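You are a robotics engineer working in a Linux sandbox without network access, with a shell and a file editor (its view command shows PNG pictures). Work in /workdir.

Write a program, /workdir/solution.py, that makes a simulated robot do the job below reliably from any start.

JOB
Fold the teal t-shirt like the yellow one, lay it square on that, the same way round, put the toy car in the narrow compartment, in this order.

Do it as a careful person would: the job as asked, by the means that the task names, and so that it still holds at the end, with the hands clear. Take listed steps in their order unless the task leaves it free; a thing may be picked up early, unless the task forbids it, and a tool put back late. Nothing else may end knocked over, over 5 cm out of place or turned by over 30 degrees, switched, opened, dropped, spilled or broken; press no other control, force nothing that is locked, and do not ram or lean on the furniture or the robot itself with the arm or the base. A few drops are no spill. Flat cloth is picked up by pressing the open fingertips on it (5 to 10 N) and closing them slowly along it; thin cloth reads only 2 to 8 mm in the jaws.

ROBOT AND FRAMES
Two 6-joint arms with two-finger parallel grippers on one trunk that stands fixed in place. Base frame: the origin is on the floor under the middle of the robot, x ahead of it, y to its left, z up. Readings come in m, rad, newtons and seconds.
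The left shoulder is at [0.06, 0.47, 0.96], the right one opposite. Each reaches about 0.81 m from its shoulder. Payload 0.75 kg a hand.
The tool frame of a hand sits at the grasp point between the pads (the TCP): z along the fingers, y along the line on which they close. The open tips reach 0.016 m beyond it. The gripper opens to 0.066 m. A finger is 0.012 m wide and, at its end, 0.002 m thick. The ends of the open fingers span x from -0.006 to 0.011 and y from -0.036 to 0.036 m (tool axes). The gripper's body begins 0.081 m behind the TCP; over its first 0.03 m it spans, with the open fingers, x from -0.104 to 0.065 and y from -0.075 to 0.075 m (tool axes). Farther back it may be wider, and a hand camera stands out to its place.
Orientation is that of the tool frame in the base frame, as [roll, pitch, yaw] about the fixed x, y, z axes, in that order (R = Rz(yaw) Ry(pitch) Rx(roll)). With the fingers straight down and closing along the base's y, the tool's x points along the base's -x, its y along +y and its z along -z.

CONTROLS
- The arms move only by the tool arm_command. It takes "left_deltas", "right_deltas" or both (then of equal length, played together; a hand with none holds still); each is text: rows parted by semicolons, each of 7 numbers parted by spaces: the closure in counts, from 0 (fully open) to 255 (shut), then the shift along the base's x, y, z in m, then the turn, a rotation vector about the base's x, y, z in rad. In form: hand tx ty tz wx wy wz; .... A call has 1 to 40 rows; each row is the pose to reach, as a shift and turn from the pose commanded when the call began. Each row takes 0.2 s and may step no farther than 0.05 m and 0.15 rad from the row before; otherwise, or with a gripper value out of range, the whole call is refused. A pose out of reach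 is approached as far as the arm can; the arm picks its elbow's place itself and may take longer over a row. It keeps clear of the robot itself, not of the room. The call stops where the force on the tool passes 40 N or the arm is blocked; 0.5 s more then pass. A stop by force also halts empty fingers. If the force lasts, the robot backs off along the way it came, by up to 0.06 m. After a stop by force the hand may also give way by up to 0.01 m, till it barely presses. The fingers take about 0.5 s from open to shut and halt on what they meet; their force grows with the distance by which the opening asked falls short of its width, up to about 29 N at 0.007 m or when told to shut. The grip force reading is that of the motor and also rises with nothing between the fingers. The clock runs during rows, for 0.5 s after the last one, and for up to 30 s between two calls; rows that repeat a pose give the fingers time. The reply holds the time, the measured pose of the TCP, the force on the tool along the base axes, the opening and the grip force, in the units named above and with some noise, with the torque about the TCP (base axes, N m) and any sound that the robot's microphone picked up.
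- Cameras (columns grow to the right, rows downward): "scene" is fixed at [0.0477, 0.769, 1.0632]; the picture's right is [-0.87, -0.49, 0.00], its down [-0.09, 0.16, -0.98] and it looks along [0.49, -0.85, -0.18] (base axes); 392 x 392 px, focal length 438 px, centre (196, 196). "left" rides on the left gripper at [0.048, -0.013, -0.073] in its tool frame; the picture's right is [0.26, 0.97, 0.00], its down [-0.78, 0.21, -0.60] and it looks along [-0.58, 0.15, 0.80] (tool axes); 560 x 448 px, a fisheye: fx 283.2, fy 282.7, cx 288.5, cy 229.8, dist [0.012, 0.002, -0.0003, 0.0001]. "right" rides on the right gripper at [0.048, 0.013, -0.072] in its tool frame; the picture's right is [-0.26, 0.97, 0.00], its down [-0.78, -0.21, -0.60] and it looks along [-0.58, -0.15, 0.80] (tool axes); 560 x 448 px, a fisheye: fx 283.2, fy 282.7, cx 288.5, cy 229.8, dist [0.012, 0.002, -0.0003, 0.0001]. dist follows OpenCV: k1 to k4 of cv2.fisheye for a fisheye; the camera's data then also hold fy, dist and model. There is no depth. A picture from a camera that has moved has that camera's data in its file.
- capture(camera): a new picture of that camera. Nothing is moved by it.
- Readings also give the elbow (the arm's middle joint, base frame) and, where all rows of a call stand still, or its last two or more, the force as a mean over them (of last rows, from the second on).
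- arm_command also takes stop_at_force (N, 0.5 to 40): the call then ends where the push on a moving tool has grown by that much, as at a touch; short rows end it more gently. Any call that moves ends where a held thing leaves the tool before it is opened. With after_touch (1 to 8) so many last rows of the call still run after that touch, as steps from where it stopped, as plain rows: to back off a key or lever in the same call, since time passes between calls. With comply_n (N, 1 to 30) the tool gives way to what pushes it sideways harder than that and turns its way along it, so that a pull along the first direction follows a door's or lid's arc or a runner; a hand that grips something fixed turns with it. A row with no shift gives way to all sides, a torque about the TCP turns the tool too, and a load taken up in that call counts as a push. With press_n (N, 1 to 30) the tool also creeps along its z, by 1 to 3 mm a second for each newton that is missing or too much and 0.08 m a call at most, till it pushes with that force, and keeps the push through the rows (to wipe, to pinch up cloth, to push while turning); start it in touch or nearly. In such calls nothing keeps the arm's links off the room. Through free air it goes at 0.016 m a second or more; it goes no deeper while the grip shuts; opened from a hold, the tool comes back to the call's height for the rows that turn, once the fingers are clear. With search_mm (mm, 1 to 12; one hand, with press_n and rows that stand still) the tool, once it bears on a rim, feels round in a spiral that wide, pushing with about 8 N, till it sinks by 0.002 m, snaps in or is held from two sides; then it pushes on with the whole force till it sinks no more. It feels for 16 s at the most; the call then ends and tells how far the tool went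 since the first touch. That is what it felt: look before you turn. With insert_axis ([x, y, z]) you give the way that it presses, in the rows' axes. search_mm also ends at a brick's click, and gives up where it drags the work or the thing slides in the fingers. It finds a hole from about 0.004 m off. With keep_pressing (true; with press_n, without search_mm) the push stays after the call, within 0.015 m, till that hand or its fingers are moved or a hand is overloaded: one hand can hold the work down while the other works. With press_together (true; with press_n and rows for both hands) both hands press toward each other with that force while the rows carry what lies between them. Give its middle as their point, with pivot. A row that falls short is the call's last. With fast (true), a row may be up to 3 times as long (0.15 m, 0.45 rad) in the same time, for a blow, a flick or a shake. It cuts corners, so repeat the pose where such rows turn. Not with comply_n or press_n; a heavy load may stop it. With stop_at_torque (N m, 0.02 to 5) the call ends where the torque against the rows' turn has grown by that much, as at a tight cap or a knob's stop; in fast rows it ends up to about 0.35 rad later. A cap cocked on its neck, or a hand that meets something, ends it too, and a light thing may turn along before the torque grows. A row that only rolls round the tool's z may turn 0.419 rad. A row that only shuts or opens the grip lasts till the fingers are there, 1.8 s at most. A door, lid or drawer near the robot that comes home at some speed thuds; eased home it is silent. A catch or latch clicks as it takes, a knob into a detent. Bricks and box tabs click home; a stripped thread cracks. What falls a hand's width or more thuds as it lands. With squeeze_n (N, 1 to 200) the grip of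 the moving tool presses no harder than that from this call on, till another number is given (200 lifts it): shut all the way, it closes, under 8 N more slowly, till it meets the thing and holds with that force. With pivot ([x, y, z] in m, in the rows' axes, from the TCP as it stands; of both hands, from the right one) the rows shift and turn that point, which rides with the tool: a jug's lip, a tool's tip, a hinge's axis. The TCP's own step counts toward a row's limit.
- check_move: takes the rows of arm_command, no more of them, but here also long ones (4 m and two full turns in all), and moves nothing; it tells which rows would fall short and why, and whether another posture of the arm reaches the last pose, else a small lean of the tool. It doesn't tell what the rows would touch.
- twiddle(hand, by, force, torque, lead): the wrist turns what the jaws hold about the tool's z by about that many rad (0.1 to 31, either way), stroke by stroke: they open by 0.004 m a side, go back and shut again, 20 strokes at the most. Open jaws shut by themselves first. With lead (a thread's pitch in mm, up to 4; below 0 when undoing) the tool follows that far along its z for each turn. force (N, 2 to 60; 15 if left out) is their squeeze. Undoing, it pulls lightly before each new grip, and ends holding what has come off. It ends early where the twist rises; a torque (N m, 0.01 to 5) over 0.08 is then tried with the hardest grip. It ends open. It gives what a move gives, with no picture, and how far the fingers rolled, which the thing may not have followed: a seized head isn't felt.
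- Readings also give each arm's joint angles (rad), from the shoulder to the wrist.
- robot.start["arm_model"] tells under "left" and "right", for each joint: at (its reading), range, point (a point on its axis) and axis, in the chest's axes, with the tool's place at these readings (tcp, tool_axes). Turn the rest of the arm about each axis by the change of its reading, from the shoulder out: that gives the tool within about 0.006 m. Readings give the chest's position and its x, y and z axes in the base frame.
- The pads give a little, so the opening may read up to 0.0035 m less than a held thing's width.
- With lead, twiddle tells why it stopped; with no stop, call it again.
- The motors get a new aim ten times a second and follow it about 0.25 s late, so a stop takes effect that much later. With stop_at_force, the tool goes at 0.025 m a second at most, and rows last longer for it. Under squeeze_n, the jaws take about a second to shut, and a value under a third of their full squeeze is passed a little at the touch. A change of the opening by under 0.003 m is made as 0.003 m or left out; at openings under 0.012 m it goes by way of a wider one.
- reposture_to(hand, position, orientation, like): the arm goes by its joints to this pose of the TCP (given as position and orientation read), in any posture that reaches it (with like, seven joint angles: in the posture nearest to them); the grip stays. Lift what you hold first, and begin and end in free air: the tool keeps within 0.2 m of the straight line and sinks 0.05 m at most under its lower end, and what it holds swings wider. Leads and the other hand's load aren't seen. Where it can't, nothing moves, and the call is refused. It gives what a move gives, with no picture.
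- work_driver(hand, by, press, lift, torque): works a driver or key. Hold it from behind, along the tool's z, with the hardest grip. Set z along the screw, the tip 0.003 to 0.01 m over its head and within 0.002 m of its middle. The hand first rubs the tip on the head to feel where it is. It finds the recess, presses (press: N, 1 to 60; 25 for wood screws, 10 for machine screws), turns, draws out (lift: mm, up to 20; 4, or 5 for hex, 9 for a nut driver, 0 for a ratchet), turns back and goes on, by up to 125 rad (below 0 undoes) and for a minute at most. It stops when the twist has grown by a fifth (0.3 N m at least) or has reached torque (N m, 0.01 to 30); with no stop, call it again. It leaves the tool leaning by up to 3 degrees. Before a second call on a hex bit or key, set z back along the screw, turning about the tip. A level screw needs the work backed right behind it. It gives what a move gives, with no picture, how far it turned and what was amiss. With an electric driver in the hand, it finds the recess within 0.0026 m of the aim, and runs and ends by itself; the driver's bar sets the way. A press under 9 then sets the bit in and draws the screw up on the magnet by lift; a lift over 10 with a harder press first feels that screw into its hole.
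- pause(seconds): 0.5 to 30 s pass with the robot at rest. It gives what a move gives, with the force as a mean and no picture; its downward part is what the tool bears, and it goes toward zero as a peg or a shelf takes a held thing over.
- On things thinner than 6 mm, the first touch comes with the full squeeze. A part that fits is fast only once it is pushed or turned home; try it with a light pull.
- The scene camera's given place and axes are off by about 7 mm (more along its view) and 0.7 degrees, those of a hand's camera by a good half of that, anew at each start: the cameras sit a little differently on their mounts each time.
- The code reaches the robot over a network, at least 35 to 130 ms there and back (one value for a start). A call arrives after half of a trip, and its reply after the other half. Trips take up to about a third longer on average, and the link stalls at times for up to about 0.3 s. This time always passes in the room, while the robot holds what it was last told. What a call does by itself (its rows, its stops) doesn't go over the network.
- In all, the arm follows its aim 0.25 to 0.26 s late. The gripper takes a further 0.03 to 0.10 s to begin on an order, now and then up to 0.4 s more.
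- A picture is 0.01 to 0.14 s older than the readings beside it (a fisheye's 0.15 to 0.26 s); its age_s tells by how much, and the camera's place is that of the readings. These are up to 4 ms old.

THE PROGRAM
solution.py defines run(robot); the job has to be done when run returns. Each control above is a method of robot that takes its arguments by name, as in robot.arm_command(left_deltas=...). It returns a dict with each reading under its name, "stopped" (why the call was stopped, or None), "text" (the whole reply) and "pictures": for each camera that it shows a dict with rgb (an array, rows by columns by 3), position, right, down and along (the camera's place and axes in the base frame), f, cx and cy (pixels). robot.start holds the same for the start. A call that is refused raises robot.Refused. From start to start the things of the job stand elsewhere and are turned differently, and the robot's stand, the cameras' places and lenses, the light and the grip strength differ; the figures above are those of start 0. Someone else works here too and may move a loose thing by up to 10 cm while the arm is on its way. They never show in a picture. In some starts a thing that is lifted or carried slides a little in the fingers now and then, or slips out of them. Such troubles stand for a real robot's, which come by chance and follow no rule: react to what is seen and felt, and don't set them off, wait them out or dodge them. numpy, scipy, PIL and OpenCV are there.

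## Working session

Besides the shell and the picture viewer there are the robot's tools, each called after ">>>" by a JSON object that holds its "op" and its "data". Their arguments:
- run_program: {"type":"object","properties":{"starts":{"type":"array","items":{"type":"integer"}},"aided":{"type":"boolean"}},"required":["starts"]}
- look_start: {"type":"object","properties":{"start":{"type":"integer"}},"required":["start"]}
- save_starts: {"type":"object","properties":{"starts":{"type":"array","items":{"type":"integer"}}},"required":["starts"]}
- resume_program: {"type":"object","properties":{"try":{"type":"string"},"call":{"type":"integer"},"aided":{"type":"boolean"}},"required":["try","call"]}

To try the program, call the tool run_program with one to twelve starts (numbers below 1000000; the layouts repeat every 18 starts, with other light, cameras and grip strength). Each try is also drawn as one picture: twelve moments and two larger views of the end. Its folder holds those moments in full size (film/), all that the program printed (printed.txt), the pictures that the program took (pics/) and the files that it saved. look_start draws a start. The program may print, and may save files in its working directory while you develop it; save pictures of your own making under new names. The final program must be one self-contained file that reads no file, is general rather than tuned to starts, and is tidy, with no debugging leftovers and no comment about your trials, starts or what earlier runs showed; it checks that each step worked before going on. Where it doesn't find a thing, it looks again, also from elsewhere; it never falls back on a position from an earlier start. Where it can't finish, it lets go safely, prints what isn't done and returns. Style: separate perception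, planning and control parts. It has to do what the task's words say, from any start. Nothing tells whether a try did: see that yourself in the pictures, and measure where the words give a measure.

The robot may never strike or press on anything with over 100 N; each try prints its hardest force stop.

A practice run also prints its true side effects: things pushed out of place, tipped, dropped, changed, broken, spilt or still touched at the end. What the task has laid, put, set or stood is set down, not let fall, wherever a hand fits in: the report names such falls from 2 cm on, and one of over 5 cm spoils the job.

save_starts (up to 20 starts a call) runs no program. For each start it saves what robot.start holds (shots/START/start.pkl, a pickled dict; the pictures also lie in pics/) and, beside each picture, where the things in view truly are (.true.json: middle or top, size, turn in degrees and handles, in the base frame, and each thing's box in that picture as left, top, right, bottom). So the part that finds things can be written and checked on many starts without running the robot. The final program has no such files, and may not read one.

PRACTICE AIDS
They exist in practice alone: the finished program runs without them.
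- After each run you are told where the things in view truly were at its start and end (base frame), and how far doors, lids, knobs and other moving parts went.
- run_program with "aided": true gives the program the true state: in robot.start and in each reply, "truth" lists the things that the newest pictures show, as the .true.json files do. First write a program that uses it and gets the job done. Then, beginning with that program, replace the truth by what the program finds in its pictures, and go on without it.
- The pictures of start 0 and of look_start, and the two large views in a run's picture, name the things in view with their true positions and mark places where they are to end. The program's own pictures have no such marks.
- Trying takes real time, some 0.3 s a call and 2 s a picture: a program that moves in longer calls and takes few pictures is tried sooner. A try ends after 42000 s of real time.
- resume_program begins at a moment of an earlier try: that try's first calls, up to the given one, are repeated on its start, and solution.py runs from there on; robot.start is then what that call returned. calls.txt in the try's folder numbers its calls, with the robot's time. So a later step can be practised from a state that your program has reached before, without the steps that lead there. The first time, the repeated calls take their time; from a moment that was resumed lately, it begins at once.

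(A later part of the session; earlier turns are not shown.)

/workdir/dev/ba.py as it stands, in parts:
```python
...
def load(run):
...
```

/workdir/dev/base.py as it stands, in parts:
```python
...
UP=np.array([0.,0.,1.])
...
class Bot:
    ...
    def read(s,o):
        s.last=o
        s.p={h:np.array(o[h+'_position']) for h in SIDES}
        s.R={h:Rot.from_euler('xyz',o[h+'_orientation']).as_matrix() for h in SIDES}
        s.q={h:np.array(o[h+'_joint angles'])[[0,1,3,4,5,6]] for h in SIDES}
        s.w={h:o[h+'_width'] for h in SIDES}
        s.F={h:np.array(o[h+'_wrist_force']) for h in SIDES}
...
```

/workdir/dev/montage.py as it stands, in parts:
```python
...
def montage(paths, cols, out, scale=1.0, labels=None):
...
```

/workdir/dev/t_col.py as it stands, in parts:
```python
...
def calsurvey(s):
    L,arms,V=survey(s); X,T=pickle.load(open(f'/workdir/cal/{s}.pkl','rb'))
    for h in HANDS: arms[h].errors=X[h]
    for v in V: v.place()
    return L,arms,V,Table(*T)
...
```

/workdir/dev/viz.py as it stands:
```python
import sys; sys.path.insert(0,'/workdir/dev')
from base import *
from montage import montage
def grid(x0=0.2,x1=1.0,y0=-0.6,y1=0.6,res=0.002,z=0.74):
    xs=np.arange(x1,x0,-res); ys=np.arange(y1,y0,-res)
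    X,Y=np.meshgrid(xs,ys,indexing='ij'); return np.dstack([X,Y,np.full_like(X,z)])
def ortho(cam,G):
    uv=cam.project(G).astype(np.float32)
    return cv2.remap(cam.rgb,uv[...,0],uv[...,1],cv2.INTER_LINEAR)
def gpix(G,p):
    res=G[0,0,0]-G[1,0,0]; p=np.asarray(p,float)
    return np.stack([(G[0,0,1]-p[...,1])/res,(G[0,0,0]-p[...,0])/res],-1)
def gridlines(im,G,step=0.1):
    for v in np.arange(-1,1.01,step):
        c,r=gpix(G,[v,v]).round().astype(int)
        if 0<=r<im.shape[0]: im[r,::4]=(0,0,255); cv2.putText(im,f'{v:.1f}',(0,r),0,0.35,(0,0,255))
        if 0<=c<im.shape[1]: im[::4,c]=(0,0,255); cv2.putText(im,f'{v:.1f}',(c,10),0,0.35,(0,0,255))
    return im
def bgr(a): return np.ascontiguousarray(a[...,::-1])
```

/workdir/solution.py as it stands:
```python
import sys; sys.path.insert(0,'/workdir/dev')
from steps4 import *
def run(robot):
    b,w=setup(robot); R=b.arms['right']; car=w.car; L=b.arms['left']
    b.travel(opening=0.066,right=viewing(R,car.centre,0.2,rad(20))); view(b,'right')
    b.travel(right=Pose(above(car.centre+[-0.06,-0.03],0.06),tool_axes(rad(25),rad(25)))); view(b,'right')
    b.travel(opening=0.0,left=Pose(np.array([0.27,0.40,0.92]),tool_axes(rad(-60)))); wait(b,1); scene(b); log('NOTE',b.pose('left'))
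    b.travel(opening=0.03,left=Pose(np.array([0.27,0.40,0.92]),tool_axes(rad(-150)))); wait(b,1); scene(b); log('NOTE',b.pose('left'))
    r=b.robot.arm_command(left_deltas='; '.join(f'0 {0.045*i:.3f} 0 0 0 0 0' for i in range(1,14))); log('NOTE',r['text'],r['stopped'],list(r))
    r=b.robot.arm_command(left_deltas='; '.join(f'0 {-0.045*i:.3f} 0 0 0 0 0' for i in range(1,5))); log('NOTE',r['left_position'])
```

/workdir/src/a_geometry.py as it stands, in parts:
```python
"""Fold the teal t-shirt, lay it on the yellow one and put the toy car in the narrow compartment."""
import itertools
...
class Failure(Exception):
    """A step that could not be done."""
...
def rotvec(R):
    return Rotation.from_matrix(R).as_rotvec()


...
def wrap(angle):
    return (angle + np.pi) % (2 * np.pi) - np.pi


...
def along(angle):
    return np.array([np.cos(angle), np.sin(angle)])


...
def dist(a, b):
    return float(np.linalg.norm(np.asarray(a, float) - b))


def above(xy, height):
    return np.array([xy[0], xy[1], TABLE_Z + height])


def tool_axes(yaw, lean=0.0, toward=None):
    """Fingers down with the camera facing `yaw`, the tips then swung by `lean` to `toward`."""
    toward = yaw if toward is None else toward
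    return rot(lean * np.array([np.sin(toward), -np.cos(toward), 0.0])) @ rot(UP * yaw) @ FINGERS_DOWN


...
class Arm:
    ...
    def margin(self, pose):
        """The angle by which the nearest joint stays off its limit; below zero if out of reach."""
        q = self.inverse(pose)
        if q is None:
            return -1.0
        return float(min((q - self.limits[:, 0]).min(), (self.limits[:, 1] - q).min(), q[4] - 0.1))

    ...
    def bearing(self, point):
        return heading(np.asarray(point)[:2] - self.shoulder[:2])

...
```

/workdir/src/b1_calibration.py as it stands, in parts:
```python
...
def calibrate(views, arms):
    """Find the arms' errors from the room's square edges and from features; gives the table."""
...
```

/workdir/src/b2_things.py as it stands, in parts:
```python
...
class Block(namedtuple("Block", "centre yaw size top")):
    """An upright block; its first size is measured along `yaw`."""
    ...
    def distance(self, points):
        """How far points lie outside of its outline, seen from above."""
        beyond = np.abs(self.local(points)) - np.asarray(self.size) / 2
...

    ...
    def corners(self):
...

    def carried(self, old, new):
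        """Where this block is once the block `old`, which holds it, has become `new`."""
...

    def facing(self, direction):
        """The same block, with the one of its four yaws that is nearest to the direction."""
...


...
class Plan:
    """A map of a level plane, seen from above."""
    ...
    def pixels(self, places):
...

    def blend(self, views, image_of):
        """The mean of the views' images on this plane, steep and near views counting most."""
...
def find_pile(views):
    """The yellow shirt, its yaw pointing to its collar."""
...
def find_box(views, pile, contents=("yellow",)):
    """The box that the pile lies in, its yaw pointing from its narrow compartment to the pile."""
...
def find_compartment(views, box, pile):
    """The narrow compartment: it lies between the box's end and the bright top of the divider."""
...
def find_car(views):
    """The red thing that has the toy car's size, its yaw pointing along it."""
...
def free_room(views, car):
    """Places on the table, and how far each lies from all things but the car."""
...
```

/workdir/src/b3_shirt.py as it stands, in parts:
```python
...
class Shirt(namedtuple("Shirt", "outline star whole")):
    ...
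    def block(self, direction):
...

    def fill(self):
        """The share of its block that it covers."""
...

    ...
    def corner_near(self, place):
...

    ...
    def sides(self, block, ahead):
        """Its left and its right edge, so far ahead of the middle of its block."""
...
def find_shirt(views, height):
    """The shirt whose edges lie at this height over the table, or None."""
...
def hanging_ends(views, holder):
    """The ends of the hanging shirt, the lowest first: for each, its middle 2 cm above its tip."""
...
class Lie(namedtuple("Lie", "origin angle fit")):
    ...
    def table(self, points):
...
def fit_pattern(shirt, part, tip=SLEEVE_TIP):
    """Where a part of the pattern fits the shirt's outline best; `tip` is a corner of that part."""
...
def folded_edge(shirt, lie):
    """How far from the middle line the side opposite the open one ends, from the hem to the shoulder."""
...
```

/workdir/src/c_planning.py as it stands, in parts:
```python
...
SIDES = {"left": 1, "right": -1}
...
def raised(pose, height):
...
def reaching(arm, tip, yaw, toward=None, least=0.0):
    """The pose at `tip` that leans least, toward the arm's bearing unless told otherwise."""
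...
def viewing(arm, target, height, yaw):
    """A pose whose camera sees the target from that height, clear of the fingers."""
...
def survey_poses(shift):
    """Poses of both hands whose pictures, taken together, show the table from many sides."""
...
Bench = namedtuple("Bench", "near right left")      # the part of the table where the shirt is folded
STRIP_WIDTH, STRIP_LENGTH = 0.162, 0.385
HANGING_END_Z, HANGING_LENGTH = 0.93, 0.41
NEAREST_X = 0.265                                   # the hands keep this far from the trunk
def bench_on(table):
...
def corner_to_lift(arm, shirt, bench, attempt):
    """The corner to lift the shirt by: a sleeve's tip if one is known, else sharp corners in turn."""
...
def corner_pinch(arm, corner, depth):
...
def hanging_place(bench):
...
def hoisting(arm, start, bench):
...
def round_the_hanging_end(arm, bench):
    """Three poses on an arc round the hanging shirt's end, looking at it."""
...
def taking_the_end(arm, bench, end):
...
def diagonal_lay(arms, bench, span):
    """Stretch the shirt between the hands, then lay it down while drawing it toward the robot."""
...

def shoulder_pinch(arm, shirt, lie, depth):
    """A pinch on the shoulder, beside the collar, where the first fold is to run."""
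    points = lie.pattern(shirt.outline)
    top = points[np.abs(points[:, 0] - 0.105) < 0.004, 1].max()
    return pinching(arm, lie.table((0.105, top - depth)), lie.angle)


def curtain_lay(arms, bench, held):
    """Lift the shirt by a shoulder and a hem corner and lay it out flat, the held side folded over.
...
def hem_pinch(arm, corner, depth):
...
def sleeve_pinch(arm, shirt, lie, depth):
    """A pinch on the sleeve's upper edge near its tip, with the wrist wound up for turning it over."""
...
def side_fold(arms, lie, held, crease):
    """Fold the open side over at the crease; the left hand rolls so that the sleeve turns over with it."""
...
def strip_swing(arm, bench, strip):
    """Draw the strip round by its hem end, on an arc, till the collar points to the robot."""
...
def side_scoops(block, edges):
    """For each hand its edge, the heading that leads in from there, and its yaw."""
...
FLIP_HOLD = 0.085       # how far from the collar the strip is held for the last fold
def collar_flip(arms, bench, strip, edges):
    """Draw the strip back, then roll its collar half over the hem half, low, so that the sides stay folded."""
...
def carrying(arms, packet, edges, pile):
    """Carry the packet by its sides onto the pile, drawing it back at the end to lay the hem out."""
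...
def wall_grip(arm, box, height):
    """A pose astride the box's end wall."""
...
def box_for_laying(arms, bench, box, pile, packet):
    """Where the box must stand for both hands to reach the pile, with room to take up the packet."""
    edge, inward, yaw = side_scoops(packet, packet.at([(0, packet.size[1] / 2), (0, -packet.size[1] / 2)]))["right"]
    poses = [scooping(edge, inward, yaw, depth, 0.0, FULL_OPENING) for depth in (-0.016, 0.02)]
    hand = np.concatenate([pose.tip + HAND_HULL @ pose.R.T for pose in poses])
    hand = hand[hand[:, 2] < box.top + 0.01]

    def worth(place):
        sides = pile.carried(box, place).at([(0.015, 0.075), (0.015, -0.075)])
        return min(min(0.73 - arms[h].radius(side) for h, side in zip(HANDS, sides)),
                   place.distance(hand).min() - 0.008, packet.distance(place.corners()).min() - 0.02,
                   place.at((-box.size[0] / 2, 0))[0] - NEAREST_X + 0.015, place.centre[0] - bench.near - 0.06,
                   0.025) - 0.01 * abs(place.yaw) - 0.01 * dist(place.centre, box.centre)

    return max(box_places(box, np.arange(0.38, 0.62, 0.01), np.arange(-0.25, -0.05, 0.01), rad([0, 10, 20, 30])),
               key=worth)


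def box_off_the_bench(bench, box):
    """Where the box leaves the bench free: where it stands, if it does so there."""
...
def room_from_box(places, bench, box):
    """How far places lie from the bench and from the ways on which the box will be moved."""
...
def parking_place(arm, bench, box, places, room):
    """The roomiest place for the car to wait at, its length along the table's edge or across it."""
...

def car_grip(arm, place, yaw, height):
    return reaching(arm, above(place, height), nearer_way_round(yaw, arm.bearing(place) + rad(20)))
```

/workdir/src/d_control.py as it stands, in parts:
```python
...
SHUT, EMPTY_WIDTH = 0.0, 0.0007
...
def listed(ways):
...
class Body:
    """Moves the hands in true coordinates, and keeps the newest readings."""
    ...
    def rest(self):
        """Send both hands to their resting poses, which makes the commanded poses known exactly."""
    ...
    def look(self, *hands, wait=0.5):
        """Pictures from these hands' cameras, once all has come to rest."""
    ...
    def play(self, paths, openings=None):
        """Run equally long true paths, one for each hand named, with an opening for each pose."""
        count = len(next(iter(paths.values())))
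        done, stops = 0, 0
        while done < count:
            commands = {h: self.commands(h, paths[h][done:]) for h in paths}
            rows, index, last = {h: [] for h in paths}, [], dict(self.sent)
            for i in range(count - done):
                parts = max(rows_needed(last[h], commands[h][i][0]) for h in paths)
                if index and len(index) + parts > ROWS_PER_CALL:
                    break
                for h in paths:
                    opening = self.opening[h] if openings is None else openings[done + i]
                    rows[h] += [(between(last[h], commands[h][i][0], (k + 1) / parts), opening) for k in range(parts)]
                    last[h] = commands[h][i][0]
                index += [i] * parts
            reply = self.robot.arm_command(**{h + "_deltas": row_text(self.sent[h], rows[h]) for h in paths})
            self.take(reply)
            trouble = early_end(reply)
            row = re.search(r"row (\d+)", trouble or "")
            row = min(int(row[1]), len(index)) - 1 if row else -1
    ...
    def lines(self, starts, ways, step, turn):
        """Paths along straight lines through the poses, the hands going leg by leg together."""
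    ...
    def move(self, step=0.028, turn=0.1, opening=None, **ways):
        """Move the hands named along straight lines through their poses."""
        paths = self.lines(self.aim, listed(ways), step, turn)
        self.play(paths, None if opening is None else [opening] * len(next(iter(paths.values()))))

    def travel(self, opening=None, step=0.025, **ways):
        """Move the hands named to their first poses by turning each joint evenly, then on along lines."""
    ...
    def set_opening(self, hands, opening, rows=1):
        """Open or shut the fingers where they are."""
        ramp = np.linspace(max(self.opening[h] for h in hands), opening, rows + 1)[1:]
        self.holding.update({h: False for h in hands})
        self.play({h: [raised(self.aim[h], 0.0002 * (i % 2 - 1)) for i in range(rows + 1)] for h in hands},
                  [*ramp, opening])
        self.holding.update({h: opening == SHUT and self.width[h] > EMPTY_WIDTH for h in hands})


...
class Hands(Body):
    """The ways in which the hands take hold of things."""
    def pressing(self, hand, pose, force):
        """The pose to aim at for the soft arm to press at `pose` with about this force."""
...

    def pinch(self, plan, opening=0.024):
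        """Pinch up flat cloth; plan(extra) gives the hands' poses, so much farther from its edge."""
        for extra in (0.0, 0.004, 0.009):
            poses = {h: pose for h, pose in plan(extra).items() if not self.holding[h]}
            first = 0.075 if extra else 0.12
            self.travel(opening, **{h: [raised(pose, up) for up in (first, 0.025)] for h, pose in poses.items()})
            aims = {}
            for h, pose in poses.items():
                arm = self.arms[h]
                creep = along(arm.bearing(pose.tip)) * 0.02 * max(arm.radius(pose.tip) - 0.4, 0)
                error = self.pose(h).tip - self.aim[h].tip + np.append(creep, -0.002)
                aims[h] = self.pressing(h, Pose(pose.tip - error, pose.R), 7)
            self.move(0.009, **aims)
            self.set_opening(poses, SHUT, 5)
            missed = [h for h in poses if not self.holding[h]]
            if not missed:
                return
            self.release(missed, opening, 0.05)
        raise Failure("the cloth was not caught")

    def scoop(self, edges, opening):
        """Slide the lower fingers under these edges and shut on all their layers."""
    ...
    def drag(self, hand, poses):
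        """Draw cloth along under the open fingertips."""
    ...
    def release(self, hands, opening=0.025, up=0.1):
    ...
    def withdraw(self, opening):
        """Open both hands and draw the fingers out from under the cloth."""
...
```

```bash
cd /workdir; cat > src/e_task.py <<'EOF'
# =====================================================================================
# The job
# =====================================================================================

MOST_STEPS = 32
PARKED = {"left": Pose(np.array([0.33, 0.42, 1.05]), tool_axes(0.0)),
          "right": Pose(np.array([0.3, -0.25, 1.0]), tool_axes(rad(30)))}
VIEWPOINTS = ((-25, 0.0, -0.05), (20, 0.0, 0.04), (-55, 0.05, -0.12), (0, 0.12, 0.08), (-10, -0.08, 0.0))


class Job:
    """The steps of the job. Each looks first, checks what the last one left, and names the next."""

    def __init__(self, robot):
        self.robot = robot
        self.hands = Hands(robot)
        self.arms = self.hands.arms
        self.undone = ["fold the t-shirt", "lay it on the yellow one", "put the car in the compartment"]
        self.bench = self.home = self.box = self.pile = self.compartment = self.car = self.parking = None
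        self.shirt_place = self.collar = self.way_back = None
        self.surveys = self.liftings = 0

    def work(self, step, most=MOST_STEPS):
        for _ in range(most):
            try:
                step = step()
            except (Failure, self.robot.Refused) as trouble:
                print(f"Trouble in {step.__name__}: {trouble}")
                self.let_go()
            if step is None:
                return

    # ---------------------------------------------------------------- looking

    def views_of(self, hand, place, height):
        """Ever more pictures of a place, from several sides."""
        views, side = [], SIDES[hand]
        other = HANDS[1 - HANDS.index(hand)]
        aside = {} if self.hands.holding[other] else {other: PARKED[other]}
        for yaw, ahead, across in VIEWPOINTS:
            pose = viewing(self.arms[hand], place + [ahead, across * side], height, rad(yaw) * side)
            self.hands.travel(FULL_OPENING, **{hand: pose}, **aside)
            views += self.hands.look(hand)
            yield views

    def look_at_shirt(self, level=0.004, height=0.45, least=2):
        shirt = None
        for views in self.views_of("left", self.shirt_place, height):
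            shirt = find_shirt(views, level) if len(views) >= least else None
            if shirt and (shirt.whole or self.hands.holding["right"]):
                break
        if shirt is None:
            raise Failure("the teal shirt is not seen")
        self.shirt_place = shirt.block(0.0).centre
        return shirt

    def look_at_box(self):
        """Find the box again, and with it what it holds; gives the pictures."""
        laid = "lay it on the yellow one" not in self.undone
        for views in self.views_of("right", self.box.centre, 0.42):
            box = find_box(views, self.pile, ("yellow", "teal") if laid else ("yellow",)) if len(views) > 1 else None
            if box and dist(box.size, self.home.size) < 0.015:
                self.box_is_at(box._replace(size=self.home.size))
                return views
        raise Failure("the box is not seen")

    def box_is_at(self, box):
        self.pile, self.compartment = self.pile.carried(self.box, box), self.compartment.carried(self.box, box)
        self.box = box

    def look_at_car(self):
        for views in self.views_of("right", self.car.centre, 0.33):
            car = find_car(views)
            if car:
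                self.car = car
                return
        raise Failure("the car is not seen")

    # ---------------------------------------------------------------- getting ready

    def survey(self):
        hands, views = self.hands, []
        shift = np.array([(0.0, 0.0, 0.0), (0.03, -0.05, 0.02), (-0.02, 0.04, 0.01)])[self.surveys % 3]
        self.surveys += 1
        hands.rest()
        for poses in survey_poses(shift):
            hands.travel(**poses)
            views += hands.look(*HANDS)
        self.bench = bench_on(calibrate(views, list(self.arms.values())))
        hands.aim = {h: hands.pose(h) for h in HANDS}
        self.pile, self.car = find_pile(views), find_car(views)
        self.home = self.box = self.pile and find_box(views, self.pile)
        shirt = find_shirt(views, 0.004)
        if not (self.box and self.car and shirt):
            raise Failure("not all things of the job are seen")
        self.shirt_place = shirt.block(0.0).centre
        self.compartment = find_compartment(views, self.box, self.pile)
        self.parking = parking_place(self.arms["right"], self.bench, self.box, *free_room(views, self.car))
        return self.make_way

    def make_way(self):
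        """Take the car out of the box's way, and the box off the bench."""
        if room_from_box(self.car.centre[None], self.bench, self.box)[0] < 0.05 < dist(self.car.centre, self.parking):
            self.take_car()
            self.set_car_down(self.parking, self.arms["right"].bearing(self.parking), 0.0)
        self.move_box(box_off_the_bench(self.bench, self.box))
        return self.spread

    # ---------------------------------------------------------------- folding

    def spread(self):
        """Lift the shirt by a sleeve, take its lowest corner, and lay it out with one side folded over."""
        hands, left = self.hands, self.arms["left"]
        self.move_box(box_off_the_bench(self.bench, self.home))
        corner = corner_to_lift(left, self.look_at_shirt(), self.bench, self.liftings)
        self.liftings += 1
        if corner is None:
            raise Failure("no corner of the shirt is in reach")
        hands.travel(FULL_OPENING, right=round_the_hanging_end(self.arms["right"], self.bench)[0])
        hands.pinch(lambda extra: {"left": corner_pinch(left, corner, 0.012 + extra)}, 0.03)
        hands.move(0.04, left=hoisting(left, hands.aim["left"], self.bench))
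        hands.move(**diagonal_lay(self.arms, self.bench, self.take_hanging_end()))
        hands.release(["left"], 0.03)
        self.shirt_place = np.array([self.bench.near + 0.15, self.bench.right + 0.2])
        shirt = self.look_at_shirt(least=1)
        lie = fit_pattern(shirt, OPEN_TOP)
        if lie.fit < 0.8:
            raise Failure("the shirt's shoulders have not come to lie open")
        hands.pinch(lambda extra: {"left": shoulder_pinch(left, shirt, lie, 0.018 + extra)})
        self.lay_out()
        return self.fold_side

    def take_hanging_end(self):
        """Take the hanging shirt's lowest end with the right hand; gives the length between the hands."""
        hands, arm = self.hands, self.arms["right"]
        arc = round_the_hanging_end(arm, self.bench)
        for _ in range(3):
            views = hands.look("right", wait=1.0)
            hands.move(0.04, 0.13, right=arc[1:])
            holder = hands.pose("left").tip
            ends = hanging_ends(views + hands.look("right"), holder)
            if ends:
                end = max(ends, key=lambda end: dist(end, holder)) - 0.004 * UP
                hands.move(0.03, opening=0.055, right=taking_the_end(arm, self.bench, end))
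                hands.set_opening(["right"], SHUT, 2)
                if hands.holding["right"]:
                    return dist(holder, end)
            hands.move(0.04, 0.13, FULL_OPENING, right=arc[::-1])
        raise Failure("the shirt's hanging end was not caught")

    def lay_out(self):
        """Lay the shirt, held by a shoulder and a hem corner, on its front."""
        held = self.hands.held()
        if not 0.27 < dist(held["left"].tip, held["right"].tip) < 0.36:
            raise Failure("the hands do not hold the ends of one side")
        ways, turning = curtain_lay(self.arms, self.bench, held)
        self.hands.move(0.033, **ways)
        self.hands.move(0.02, right=turning)
        self.hands.release(HANDS)
        self.shirt_place = np.array([self.bench.near + 0.15, self.bench.right + 0.18])

    def fold_side(self):
        """Fold the side that still lies open over the back."""
        shirt = self.look_at_shirt()
        lie = fit_pattern(shirt, OPEN_SIDE)
        corner = shirt.corner_near(lie.table(HEM_CORNER))
        folded = folded_edge(shirt, lie)
        if lie.fit < 0.85 or corner is None or shirt.star is not None or not 0.055 < np.median(folded) < 0.105:
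            return self.spread
        self.collar = lie.angle + np.pi / 2
        self.hands.pinch(lambda extra: {"left": sleeve_pinch(self.arms["left"], shirt, lie, 0.013 + extra),
                                        "right": hem_pinch(self.arms["right"], corner, 0.016 + extra)}, 0.023)
        crease = np.clip(STRIP_WIDTH - np.median(folded), 0.07, 0.09)
        self.hands.move(0.025, 0.13, **side_fold(self.arms, lie, self.hands.held(), crease))
        self.hands.release(HANDS)
        return self.fold_across

    def fold_across(self):
        """Turn the strip's collar toward the robot, then fold the collar half over the hem half."""
        shirt = self.look_at_shirt(0.008, 0.48)
        strip = shirt.block(self.collar)
        if abs(strip.size[0] - STRIP_LENGTH) > 0.035 or abs(strip.size[1] - STRIP_WIDTH) > 0.04:
            return self.spread
        if abs(wrap(strip.yaw - np.pi)) > rad(25):
            self.hands.drag("left", strip_swing(self.arms["left"], self.bench, strip))
            self.collar, self.shirt_place = np.pi, np.array([self.bench.near + 0.17, 0.13])
            return self.fold_across
        strip = strip.facing(0.0)
        edges = shirt.sides(strip, FLIP_HOLD - strip.size[0] / 2)
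        self.hands.scoop(side_scoops(strip, edges), 0.045)
        self.hands.move(0.025, 0.13, **collar_flip(self.arms, self.bench, strip, edges))
        self.hands.withdraw(0.04)
        self.shirt_place = self.shirt_place - [0.06, 0.0]
        return self.lay_on_pile

    def lay_on_pile(self):
        """Bring the box within reach of both hands, and carry the folded shirt onto the yellow one."""
        shirt = self.look_at_shirt(0.012, 0.36)
        packet = shirt.block(0.0)
        if shirt.star is None or np.abs(packet.size - PACKET_SIZE).max() > 0.04:
            return self.spread
        self.undone = self.undone[-2:]
        self.move_box(box_for_laying(self.arms, self.bench, self.box, self.pile, packet))
        self.pile = find_pile(self.look_at_box()) or self.pile
        edges = shirt.sides(packet, -0.005)
        self.hands.scoop(side_scoops(packet, edges), 0.064)
        self.hands.move(0.02, 0.08, **carrying(self.arms, packet, edges, self.pile))
        self.hands.withdraw(0.035)
        self.undone = self.undone[-1:]
        return self.stow_car

    # ---------------------------------------------------------------- the car and the box

    def stow_car(self):
        self.look_at_box()
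        self.take_car()
        self.set_car_down(self.compartment.centre, self.compartment.yaw + np.pi / 2, 0.014)
        self.look_at_car()
        if self.compartment.distance(self.car.centre) > 0:
            raise Failure("the car is not in the compartment")
        self.undone = []
        return None

    def take_car(self):
        hands, arm = self.hands, self.arms["right"]
        self.look_at_car()
        hands.travel(FULL_OPENING, right=raised(car_grip(arm, self.car.centre, self.car.yaw, CAR_GRIP), 0.11))
        car = find_car(hands.look("right"))
        if car is None or dist(car.centre, self.car.centre) > 0.02:
            raise Failure("the car is no longer where it was")
        grip = car_grip(arm, car.centre, car.yaw, CAR_GRIP)
        hands.move(0.02, right=raised(grip, 0.045))
        hands.move(0.015, right=hands.corrected("right", grip))
        hands.set_opening(["right"], SHUT, 3)
        self.way_back = [raised(grip, 0.13), grip]
        if not 0.018 < hands.width["right"] < 0.045:
            raise Failure("the car was not caught")
        hands.move(right=raised(grip, 0.13))

    def set_car_down(self, place, yaw, height):
        hands = self.hands
        pose = car_grip(self.arms["right"], place, yaw, CAR_GRIP + height)
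        hands.travel(right=[raised(pose, 0.13 - height), raised(pose, 0.08 - height)])
        hands.move(0.012, right=hands.corrected("right", pose))
        hands.release(["right"], hands.width["right"] + 0.008)
        self.car, self.way_back = self.car._replace(centre=place), None

    def move_box(self, place):
        """Slide the box to this place by its end wall, unless it stands there."""
        hands, arm = self.hands, self.arms["right"]
        for _ in range(3):
            if np.linalg.norm(self.box.corners() - place.corners(), axis=1).max() < 0.02:
                return
            self.look_at_box()
            hands.travel(0.036, right=wall_grip(arm, self.box, 0.17))
            hands.move(0.018, right=wall_grip(arm, self.box, 0.045))
            hands.set_opening(["right"], SHUT, 3)
            self.way_back = []
            if not hands.holding["right"]:
                raise Failure("the box's wall was not caught")
            hands.move(0.02, 0.06, right=wall_grip(arm, place, 0.045))
            hands.release(["right"], 0.03)
            self.way_back = None
            self.box_is_at(place)

    # ---------------------------------------------------------------- ending

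    def let_go(self):
        """Set down what the hands hold, and send them to rest."""
        hands, way_back, self.way_back = self.hands, self.way_back, None
        holding = [h for h in HANDS if hands.holding[h]]
        hands.holding = {h: False for h in HANDS}
        for action in (lambda: hands.release([h for h in HANDS if h not in holding[:1]], 0.04),
                       lambda: hands.move(**{h: setting_down(self.arms[h], hands.aim[h], self.bench)
                                             if way_back is None else way_back for h in holding[:1]}),
                       lambda: hands.release(holding[:1], 0.04, 0.14), hands.rest):
            try:
                action()
            except (Failure, self.robot.Refused) as trouble:
                print("Trouble in letting go:", trouble)

    def return_box(self):
        if self.home:
            self.move_box(self.home)
        self.hands.rest()


def run(robot):
    job = Job(robot)
    job.work(job.survey)
    job.work(job.return_box, 4)
    print("Not done: " + ", ".join(job.undone) if job.undone else "The job is done.")
EOF
python3 - <<'EOF'
import re
p='/workdir/src/c_planning.py'; s=open(p).read()
s=s.replace("STRIP_WIDTH, STRIP_LENGTH = 0.162, 0.385\n","STRIP_WIDTH, STRIP_LENGTH, PACKET_SIZE = 0.162, 0.385, np.array([0.195, 0.18])\n")
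s=s.replace('''def shoulder_pinch(''','''def setting_down(arm, start, bench):
    """A way that lays cloth, held by one hand, down on the bench."""
    place = hanging_place(bench)
    if start.tip[2] < TABLE_Z + 0.04 and start.tip[0] > bench.near:
        return [start]
    out = along(arm.bearing(place))
    return [reaching(arm, above(place + ahead * out, height), arm.bearing(place))
            for ahead, height in ((0.0, 0.4), (0.08, 0.3), (-0.1, 0.03))]


def shoulder_pinch(''')
s=s.replace('''def car_grip(''','''CAR_GRIP = 0.015        # the fingertips' height over the car's underside


def car_grip(''')
open(p,'w').write(s)
p='/workdir/src/d_control.py'; s=open(p).read()
s=s.replace('''    def pinch(self''','''    def corrected(self, hand, pose):
        """The pose to aim at for the hand to get to `pose`, given how far it is off its aim now."""
        return Pose(pose.tip - self.pose(hand).tip + self.aim[hand].tip, pose.R)

    def pinch(self''')
s=s.replace('''                error = self.pose(h).tip - self.aim[h].tip + np.append(creep, -0.002)
                aims[h] = self.pressing(h, Pose(pose.tip - error, pose.R), 7)
''','''                aims[h] = self.pressing(h, self.corrected(h, Pose(pose.tip - np.append(creep, -0.002), pose.R)), 7)
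''')
s=s.replace('''        paths = self.lines(self.aim, listed(ways), step, turn)
        self.play(paths, None if opening is None else [opening] * len(next(iter(paths.values()))))
''','''        self.play(self.lines(self.aim, listed(ways), step, turn), opening)
''')
s=s.replace('''        self.play(paths, None if opening is None else [opening] * len(next(iter(paths.values()))))
''','''        self.play(paths, opening)
''')
s=s.replace('''        """Run equally long true paths, one for each hand named, with an opening for each pose."""
        count = len(next(iter(paths.values())))
''','''        """Run equally long true paths, one for each hand named, with one opening or one for each pose."""
        count = max(map(len, paths.values()), default=0)
''')
s=s.replace("opening = self.opening[h] if openings is None else openings[done + i]","opening = self.opening[h] if openings is None else np.broadcast_to(openings, count)[done + i]")
s=s.replace("ramp = np.linspace(max(self.opening[h] for h in hands), opening, rows + 1)[1:]","ramp = np.linspace(max((self.opening[h] for h in hands), default=0), opening, rows + 1)[1:]")
open(p,'w').write(s)
EOF
cat > dev/tail.py <<'EOF'


# ===================================================================== DEV HARNESS (not part of the final program)
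import os, glob, pickle, time, sys, traceback
np.set_printoptions(suppress=True, linewidth=200, precision=4)
_T0 = time.time(); _SHOTS = []; _SNAPS = []; _JOB = [None]
OPTS = dict(scene=False, stop=None, first=None)
def log(*a):
    with open('log.txt', 'a') as f: print(*a, file=f)
def note(*a): log('NOTE', *a)
_print = print
def print(*a, **k):
    _print(*a, **k)
    if not k: log('NOTE PRINT', *a)
def freeze(x):
    if isinstance(x, tuple) and hasattr(x, '_fields'): return ('NT', type(x).__name__, [freeze(v) for v in x])
    if isinstance(x, dict): return {k: freeze(v) for k, v in x.items()}
    if isinstance(x, list): return [freeze(v) for v in x]
    return x
def thaw(x):
    if isinstance(x, tuple) and len(x) == 3 and isinstance(x[0], str) and x[0] == 'NT': return globals()[x[1]](*[thaw(v) for v in x[2]])
    if isinstance(x, dict): return {k: thaw(v) for k, v in x.items()}
    if isinstance(x, list): return [thaw(v) for v in x]
    return x
class Proxy:
    def __init__(s, robot):
        s.r = robot; s.Refused = robot.Refused; s.start = dict(robot.start); s.n = 0; s.t = s.start['time_s']
        if 'arm_model' not in s.start:
            first = pickle.load(open('/workdir/shots/0/start.pkl', 'rb'))
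            s.start['arm_model'] = first['arm_model']; s.start.setdefault('chest position', first['chest position'])
    def shot(s, camera, o):
        b = _JOB[0].hands
        _SHOTS.append(dict(side=camera, pic=o['pictures'][camera], truth=o.get('truth'), read={k: tuple(v) for k, v in b.read.items()}, w=dict(b.width),
                           errors=b.arms[camera].errors.copy() if camera in HANDS else None, t=s.t))
        T = [t for t in o.get('truth') or [] if t['name'].startswith('teal')]
        log(f'  shot {len(_SHOTS)-1} {camera}', *([T[0].get(k) for k in ('own_corners', 'neck', 'top_z')] if T else []))
    def scene(s):
        s.n += 1; s.shot('scene', s.r.capture(camera='scene'))
    def __getattr__(s, name):
        def call(**k):
            o = getattr(s.r, name)(**k); s.n += 1; s.t = o.get('time_s', s.t); s.last = o
            if name == 'capture': s.shot(k['camera'], o)
            return o
        return call
def _flush(): pickle.dump(_SHOTS, open('log.pkl', 'wb'))
_play = Body.play
def _logged_play(b, paths, openings=None):
    try: _play(b, paths, openings)
    finally:
        o = getattr(b.robot, 'last', None)
        for h in paths if o and 'text' in o else ():
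            P = b.pose(h)
            log(f"  #{b.robot.n} t={b.robot.t:.1f} ({time.time()-_T0:.0f}s) {sys._getframe(2).f_code.co_name} {h} tip={P.tip.round(4)} e={((P.tip-b.aim[h].tip)*1000).round(1)} eR={np.degrees(rotvec(P.R@b.aim[h].R.T)).round(1)} w={b.width[h]} m={min(b.arms[h].margin(p) for p in paths[h]):.2f} F={o.get(h+'_wrist_force')}")
Body.play = _logged_play
_early = early_end
def early_end(reply):
    r = _early(reply)
    if r: note('STOP', reply['time_s'], r[:160])
    return r
def _noting(name, show):
    f = globals()[name]
    def g(*a, **k):
        r = f(*a, **k)
        try: note(name, show(r, *a))
        except Exception as e: note(name, 'show failed', e)
        return r
    globals()[name] = g
def _blk(b): return b and f'c={b.centre.round(3)} yaw={np.degrees(b.yaw):.0f} size={np.round(b.size,3)}'
_noting('find_shirt', lambda r, v, *a: r and f'n={len(v)} shot={len(_SHOTS)-1} {_blk(r.block(0.0))} fill={r.fill():.2f} star={r.star} whole={r.whole}')
_noting('fit_pattern', lambda r, *a: f'{r.origin.round(3)} {np.degrees(r.angle):.0f} fit={r.fit:.2f}')
_noting('folded_edge', lambda r, *a: (r * 1000).round().astype(int))
_noting('hanging_ends', lambda r, v, h: (np.round(r, 3).tolist(), h.round(3)))
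_noting('corner_to_lift', lambda r, *a: r and (r.place.round(3), round(np.degrees(r.sharpness))))
for _n in ('find_pile', 'find_box', 'find_car', 'find_compartment', 'box_for_laying'): _noting(_n, lambda r, *a: _blk(r))
_noting('calibrate', lambda r, *a: np.round(r, 4)); _noting('parking_place', lambda r, *a: r.round(3))
_set_opening = Body.set_opening
def _logged_set(b, hands, opening, rows=1):
    _set_opening(b, hands, opening, rows)
    if opening == SHUT: note('SHUT', {h: (b.width[h], b.pose(h).tip.round(3).tolist()) for h in hands})
Body.set_opening = _logged_set
_scoop = Hands.scoop
def _logged_scoop(b, *a, **k):
    try: return _scoop(b, *a, **k)
    finally: note('SCOOP', {h: (b.width[h], b.pose(h).tip.round(3).tolist()) for h in HANDS})
Hands.scoop = _logged_scoop
class Halt(Exception): pass
def _staged(name):
    f = getattr(Job, name)
    def g(job):
        b = job.hands; _flush()
        state = dict(step=name, t=b.robot.t, job=freeze({k: v for k, v in vars(job).items() if k not in ('robot', 'hands', 'arms')}),
                     hands=freeze({k: v for k, v in vars(b).items() if k not in ('robot', 'arms')}), errors={h: b.arms[h].errors for h in HANDS},
                     model=b.robot.start['arm_model'], chest=b.robot.start['chest position'])
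        _SNAPS.append(state); pickle.dump(_SNAPS, open('snaps.pkl', 'wb'))
        note(f'STEP {name} after call {b.robot.n} t={b.robot.t:.1f} real={time.time()-_T0:.0f}')
        if OPTS['stop'] and OPTS['stop'](name, [s['step'] for s in _SNAPS]): raise Halt()
        return f(job)
    g.__name__ = name; setattr(Job, name, g)
STEPS = [n for n in ('survey', 'make_way', 'spread', 'fetch', 'turn_over', 'fold_side', 'turn_strip', 'fold_across', 'lay_on_pile', 'check_pile', 'stow_car', 'return_box') if hasattr(Job, n)]
def run(robot):
    for n in STEPS: _staged(n)
    robot = Proxy(robot); s = os.getcwd().split('start')[-1]; snap = None
    if robot.t > 0:
        for f in sorted(glob.glob(f'/workdir/runs/*_start{s}/snaps.pkl'))[::-1]:
            for x in pickle.load(open(f, 'rb')):
                if snap is None and abs(x['t'] - robot.t) < 0.6 and all(dist(x['hands']['read'][h][2][0], robot.start[h + '_position']) < 0.02 for h in HANDS):
                    snap = x; note('resumed from', f, x['step'], x['t']); robot.start['arm_model'] = x['model']; robot.start['chest position'] = x['chest']
    job = _JOB[0] = Job(robot); step = 'survey'
    if snap:
        vars(job).update(thaw(snap['job'])); vars(job.hands).update(thaw(snap['hands'])); step = snap['step']
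        for h in HANDS: job.arms[h].errors = snap['errors'][h]
    try:
        step = OPTS['first'] or step
        if step != 'return_box': job.work(getattr(job, step))
        job.work(job.return_box, 4)
        print('undone', job.undone)
    except Halt: print('halted')
    except Exception: print(traceback.format_exc()[-1500:])
    finally: _flush()
EOF
cat > dev/build.sh <<'EOF'
#!/bin/bash
# build.sh            -> the clean program;  build.sh dev ['python lines'] -> with the harness
cd /workdir
python3 - "$@" <<'PY'
import glob,sys
s="\n\n".join(open(f).read() for f in sorted(glob.glob('/workdir/src/*.py')))
open('/workdir/dev/sol.py','w').write(s)
if len(sys.argv)>1: s+=open('/workdir/dev/tail.py').read()+"\n"+"\n".join(sys.argv[2:])+"\n"
compile(s,'solution','exec')
if len(sys.argv)<2 or sys.argv[1]!='none': open('/workdir/solution.py','w').write(s)
PY
EOF
chmod +x dev/build.sh; dev/build.sh none
cat > dev/t_plan.py <<'EOF'
from t_col import *
from viz import bgr
ims=[]
for s in (map(int,sys.argv[1].split(',')) if len(sys.argv)>1 else range(18)):
    L,arms,V,T=calsurvey(s); t0=time.time()
    bench=bench_on(T); pile=find_pile(V); car=find_car(V); box=find_box(V,pile); comp=find_compartment(V,box,pile); shirt=find_shirt(V,0.004)
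    places,room=free_room(V,car); park=parking_place(arms['right'],bench,box,places,room)
    i=np.argmin(np.linalg.norm(places-park,axis=1)); off=box_off_the_bench(bench,box)
    packet=Block(np.array([bench.near+0.11,0.13]),0.0,PACKET_SIZE,0.77); lay=box_for_laying(arms,bench,box,pile,packet)
    c=corner_to_lift(arms['left'],shirt,bench,0)
    print(s,f'{time.time()-t0:.1f}s bench',np.round(bench,3),'car room',room_from_box(car.centre[None],bench,box).round(3),'park',park.round(3),room[i].round(3),room_from_box(park[None],bench,box).round(3),'off',off is not box,'lay',lay.centre.round(2),np.degrees(lay.yaw).round(),'comp',comp.size.round(3),'shirt',shirt.block(0).centre.round(2),shirt.whole,c.place.round(3))
    plan=Plan(0.75,cell=0.004); im=np.dstack([plan.blend(V,lambda v:v.colour[...,k])[0] for k in (2,1,0)]); im=np.clip(im*170,0,255).astype(np.uint8).copy()
    px=lambda p:np.int32(np.round(plan.pixels(p)))
    for b,col in ((box,(255,0,0)),(comp,(0,255,0)),(off,(255,255,0)),(lay,(0,0,255)),(packet,(0,0,0)),(car._replace(centre=park),(0,0,255))): cv2.polylines(im,[px(b.corners())],True,col,1)
    ims.append(np.rot90(im[::-1][:, :],1).copy()[::1, ::1])
montage(ims,5 if len(ims)>6 else 3,'/workdir/dev/t.png',1,list(range(len(ims))))
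EOF
cd dev; python3 t_plan.py
```

```text
0 2.7s bench [ 0.335 -0.05   0.472] car room [-0.094] park [ 0.48 -0.47] 0.068 [0.072] off False lay [ 0.42 -0.2 ] 0.0 comp [0.057 0.208] shirt [0.58 0.34] True [0.457 0.388]
1 2.9s bench [ 0.334 -0.05   0.467] car room [0.031] park [ 0.476 -0.47 ] 0.065 [0.066] off False lay [ 0.42 -0.2 ] 0.0 comp [0.057 0.204] shirt [0.52 0.26] True [0.407 0.326]
2 2.5s bench [ 0.284 -0.05   0.52 ] car room [-0.035] park [ 0.428 -0.454] 0.064 [0.068] off False lay [ 0.42 -0.22] 20.0 comp [0.058 0.21 ] shirt [0.47 0.38] True [0.369 0.458]
3 2.3s bench [ 0.236 -0.05   0.47 ] car room [-0.073] park [ 0.38  -0.458] 0.068 [0.067] off False lay [ 0.44 -0.2 ] 20.0 comp [0.06 0.21] shirt [0.52 0.33] True [0.405 0.396]
4 2.8s bench [ 0.335 -0.05   0.469] car room [-0.032] park [ 0.48  -0.446] 0.075 [0.076] off False lay [ 0.42 -0.2 ] 0.0 comp [0.057 0.208] shirt [0.49 0.33] True [0.421 0.44 ]
5 2.8s bench [ 0.235 -0.05   0.571] car room [-0.038] park [ 0.384 -0.422] 0.068 [0.086] off True lay [ 0.47 -0.18] 30.0 comp [0.036 0.207] shirt [0.47 0.41] True [0.351 0.438]
6 2.7s bench [ 0.232 -0.05   0.369] car room [-0.004] park [ 0.272 -0.47 ] 0.105 [0.101] off False lay [ 0.43 -0.2 ] 20.0 comp [0.059 0.208] shirt [0.42 0.16] True [0.314 0.223]
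7 2.5s bench [ 0.281 -0.05   0.417] car room [-0.076] park [ 0.424 -0.518] 0.065 [0.066] off False lay [ 0.42 -0.22] 20.0 comp [0.058 0.209] shirt [0.47 0.23] True [0.387 0.325]
8 3.1s bench [ 0.335 -0.05   0.469] car room [-0.104] park [ 0.476 -0.422] 0.088 [0.089] off True lay [ 0.42 -0.21] 10.0 comp [0.057 0.208] shirt [0.58 0.32] True [0.471 0.382]
9 2.4s bench [ 0.284 -0.05   0.418] car room [-0.017] park [ 0.328 -0.45 ] 0.08 [0.079] off False lay [ 0.42 -0.22] 20.0 comp [0.059 0.208] shirt [0.55 0.25] True [0.447 0.326]
10 2.5s bench [ 0.334 -0.05   0.569] car room [-0.027] park [ 0.476 -0.406] 0.064 [0.069] off True lay [ 0.42 -0.21] 10.0 comp [0.059 0.21 ] shirt [0.59 0.44] True [0.505 0.537]
11 2.4s bench [ 0.383 -0.05   0.423] car room [0.02] park [ 0.524 -0.466] 0.093 [0.098] off False lay [ 0.45 -0.19] 0.0 comp [0.056 0.206] shirt [0.57 0.3 ] True [0.472 0.381]
12 2.7s bench [ 0.23 -0.05  0.47] car room [-0.003] park [ 0.376 -0.43 ] 0.088 [0.09] off True lay [ 0.59 -0.06] 20.0 comp [0.056 0.207] shirt [0.44 0.27] True [0.382 0.382]
13 2.6s bench [ 0.332 -0.05   0.471] car room [-0.06] park [ 0.476 -0.422] 0.091 [0.092] off True lay [ 0.42 -0.21] 10.0 comp [0.046 0.203] shirt [0.52 0.36] True [0.425 0.446]
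14 2.7s bench [ 0.229 -0.05   0.469] car room [0.007] park [ 0.376 -0.45 ] 0.075 [0.079] off False lay [ 0.45 -0.19] 20.0 comp [0.054 0.201] shirt [0.46 0.26] True [0.377 0.361]
15 2.5s bench [ 0.237 -0.05   0.468] car room [-0.035] park [ 0.38  -0.426] 0.085 [0.087] off False lay [ 0.59 -0.06] 20.0 comp [0.059 0.209] shirt [0.41 0.29] True [0.291 0.331]
16 2.5s bench [ 0.233 -0.05   0.568] car room [-0.021] park [ 0.38  -0.422] 0.068 [0.087] off True lay [ 0.45 -0.19] 20.0 comp [0.058 0.204] shirt [0.46 0.35] True [0.376 0.447]
17 2.2s bench [ 0.279 -0.067  0.323] car room [-0.027] park [ 0.32  -0.518] 0.112 [0.114] off False lay [ 0.42 -0.22] 20.0 comp [0.059 0.209] shirt [0.48 0.16] True [0.379 0.225]
```

View /workdir/dev/t.png

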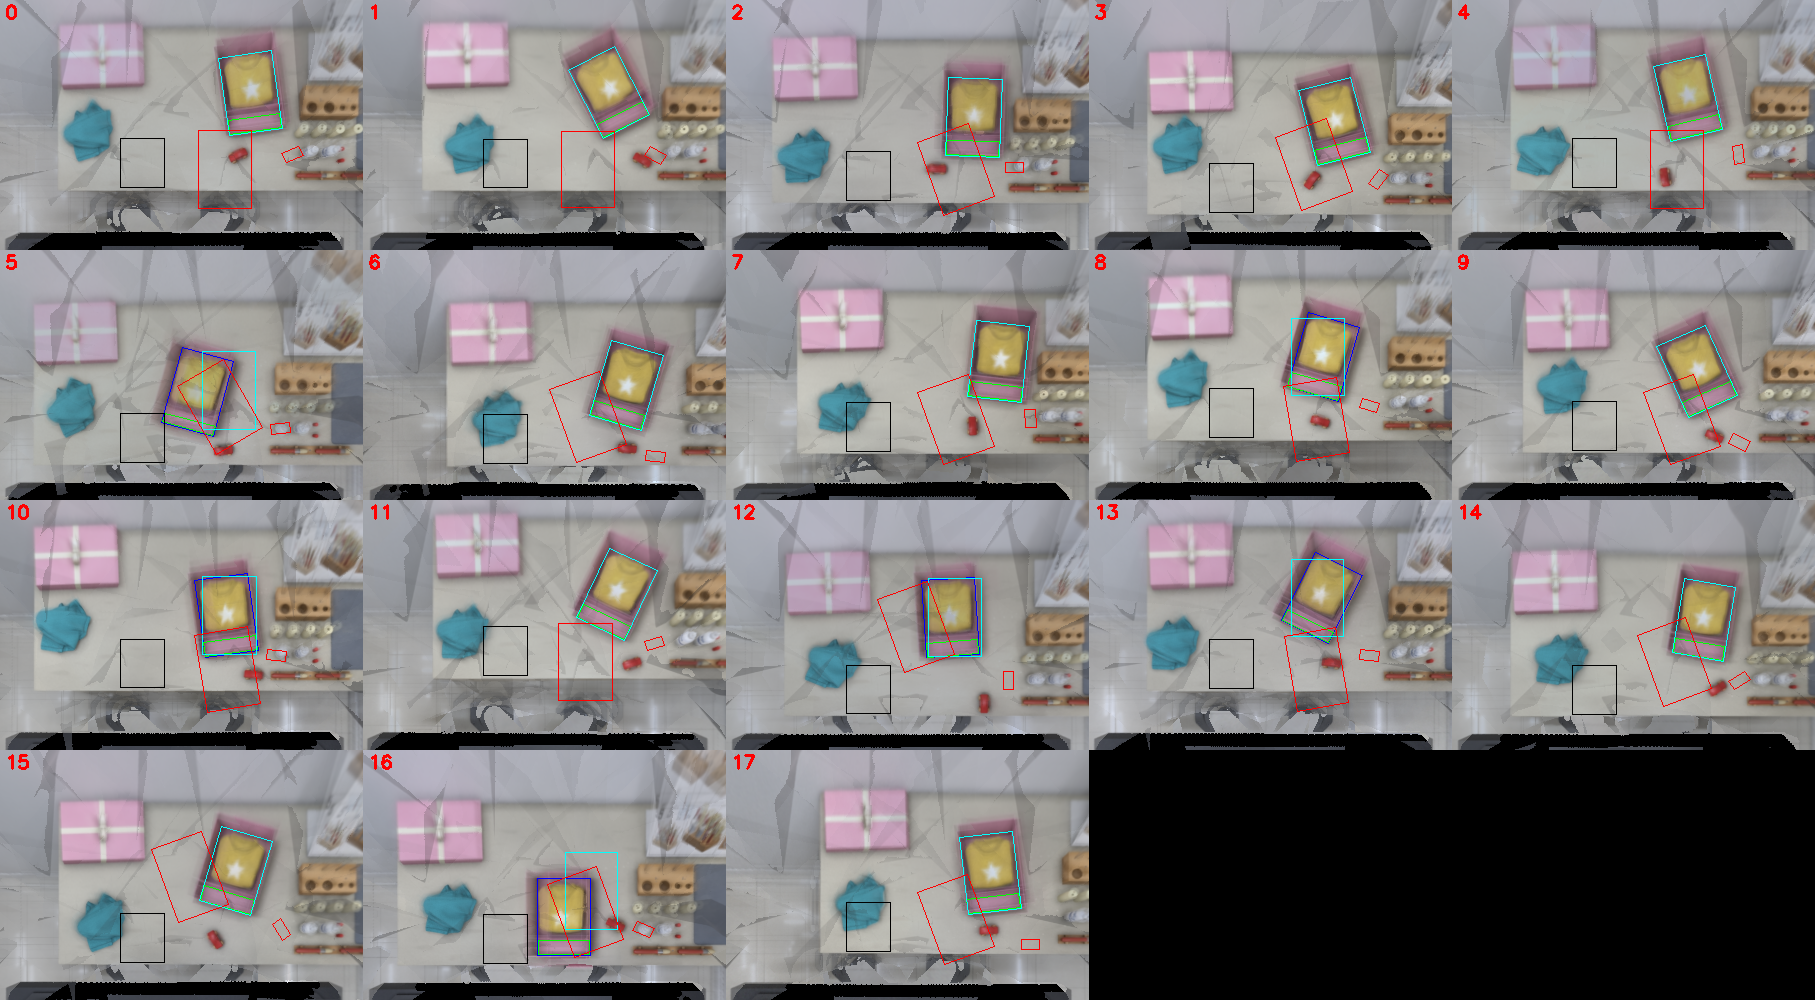

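```bash
cd /workdir; python3 - <<'EOF'
p='/workdir/src/c_planning.py'; s=open(p).read()
s=s.replace("np.arange(-0.25, -0.05, 0.01)","np.arange(-0.25, -0.14, 0.01)")
open(p,'w').write(s)
p='/workdir/src/e_task.py'; s=open(p).read()
s=s.replace('''        self.pile = find_pile(self.look_at_box()) or self.pile
''','''        views = self.look_at_box()
        self.pile = find_pile(views) or self.pile
        self.compartment = find_compartment(views, self.box, self.pile)
''')
open(p,'w').write(s)
EOF
python3 - <<'EOF'
import json,glob
for f in glob.glob('/workdir/shots/0/pics/*.true.json')[:1]+glob.glob('/workdir/shots/0/*.true.json')[:1]:
    for t in json.load(open(f)): print({k:v for k,v in t.items() if k in('name','centre','size','top_z','yaw')})
EOF
dev/build.sh dev "OPTS['stop']=lambda n,h: h.count('spread')>1 or h.count(n)>3 or len(h)>14"
```

```text
Traceback (most recent call last):
  File "<stdin>", line 3, in <module>
AttributeError: 'str' object has no attribute 'items'
```

>>> {"op": "run_program", "data": {"starts": [0,3], "aided": true}}

```text
start 0: the program ran to its end; ended at 379 s after 221 calls; force stops 0; side effects: none; picture: runs/047_start0/film.png
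truly, at the start (base frame, m): teal t-shirt middle [0.573, 0.34, 0.762], its own corners (two of the hem, then the upper outer ends) [[0.488, 0.322, 0.742], [0.578, 0.256, 0.741], [0.635, 0.278, 0.741], [0.464, 0.392, 0.741]], the middle of its top edge [0.634, 0.346, 0.742], 26% lying open; toy car middle [0.475, -0.253, 0.759], turned 115.0 degrees
truly, at the end (base frame, m): teal t-shirt middle [0.45, -0.199, 0.803], its own corners (two of the hem, then the upper outer ends) [[0.498, -0.103, 0.808], [0.459, -0.121, 0.785], [0.484, -0.28, 0.786], [0.411, -0.18, 0.808]], the middle of its top edge [0.524, -0.179, 0.786], 26% lying open; toy car middle [0.484, -0.465, 0.759], turned 0.0 degrees; narrow compartment top [0.308, -0.265, 0.77], turned -72.0 degrees; pink gift box middle [0.424, -0.227, 0.774], turned -72.0 degrees; folded yellow t-shirt middle [0.455, -0.215, 0.774], turned -72.0 degrees; folded white t-shirt middle [0.455, -0.212, 0.754], turned -72.0 degrees; small glue bottle middle [0.485, -0.522, 0.793], turned -90.0 degrees; round paste brush middle [0.396, -0.554, 0.757], turned 0.0 degrees; spare roller sleeve middle [0.563, -0.495, 0.77], turned 90.0 degrees; small glue bottle middle [0.485, -0.592, 0.793], turned -70.0 degrees
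Trouble in stow_car: the box is not seen
Trouble in stow_car: the box is not seen
Trouble in stow_car: the box is not seen
halted

start 3: the program ran to its end; ended at 201 s after 109 calls; force stops 0; side effects: none; picture: runs/047_start3/film.png
truly, at the start (base frame, m): teal t-shirt middle [0.517, 0.339, 0.762], its own corners (two of the hem, then the upper outer ends) [[0.431, 0.33, 0.742], [0.514, 0.255, 0.741], [0.572, 0.271, 0.741], [0.414, 0.402, 0.741]], the middle of its top edge [0.578, 0.339, 0.742], 25% lying open; toy car middle [0.376, -0.192, 0.759], turned 142.0 degrees; narrow compartment top [0.493, -0.311, 0.77], turned -75.0 degrees; pink gift box middle [0.611, -0.28, 0.774], turned -75.0 degrees; folded yellow t-shirt middle [0.643, -0.271, 0.774], turned -75.0 degrees; folded white t-shirt middle [0.643, -0.268, 0.754], turned -75.0 degrees
truly, at the end (base frame, m): teal t-shirt middle [0.44, 0.099, 0.765], its own corners (two of the hem, then the upper outer ends) [[0.426, 0.041, 0.741], [0.334, 0.154, 0.746], [0.519, 0.109, 0.741], [0.337, 0.191, 0.749]], the middle of its top edge [0.446, 0.008, 0.765], 25% lying open; toy car middle [0.384, -0.456, 0.759], turned 0.0 degrees; narrow compartment top [0.493, -0.311, 0.77], turned -75.0 degrees; pink gift box middle [0.611, -0.28, 0.774], turned -75.0 degrees; small glue bottle middle [0.385, -0.52, 0.793], turned -90.0 degrees; spare roller sleeve middle [0.463, -0.495, 0.77], turned 90.0 degrees; round paste brush middle [0.296, -0.554, 0.757], turned 0.0 degrees; folded yellow t-shirt middle [0.643, -0.271, 0.774], turned -75.0 degrees; small glue bottle middle [0.385, -0.592, 0.793], turned -70.0 degrees; spare roller sleeve middle [0.463, -0.558, 0.77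], turned 90.0 degrees; folded white t-shirt middle [0.643, -0.268, 0.754], turned -75.0 degrees
Trouble in fold_side: the right hand lost its hold
halted
```

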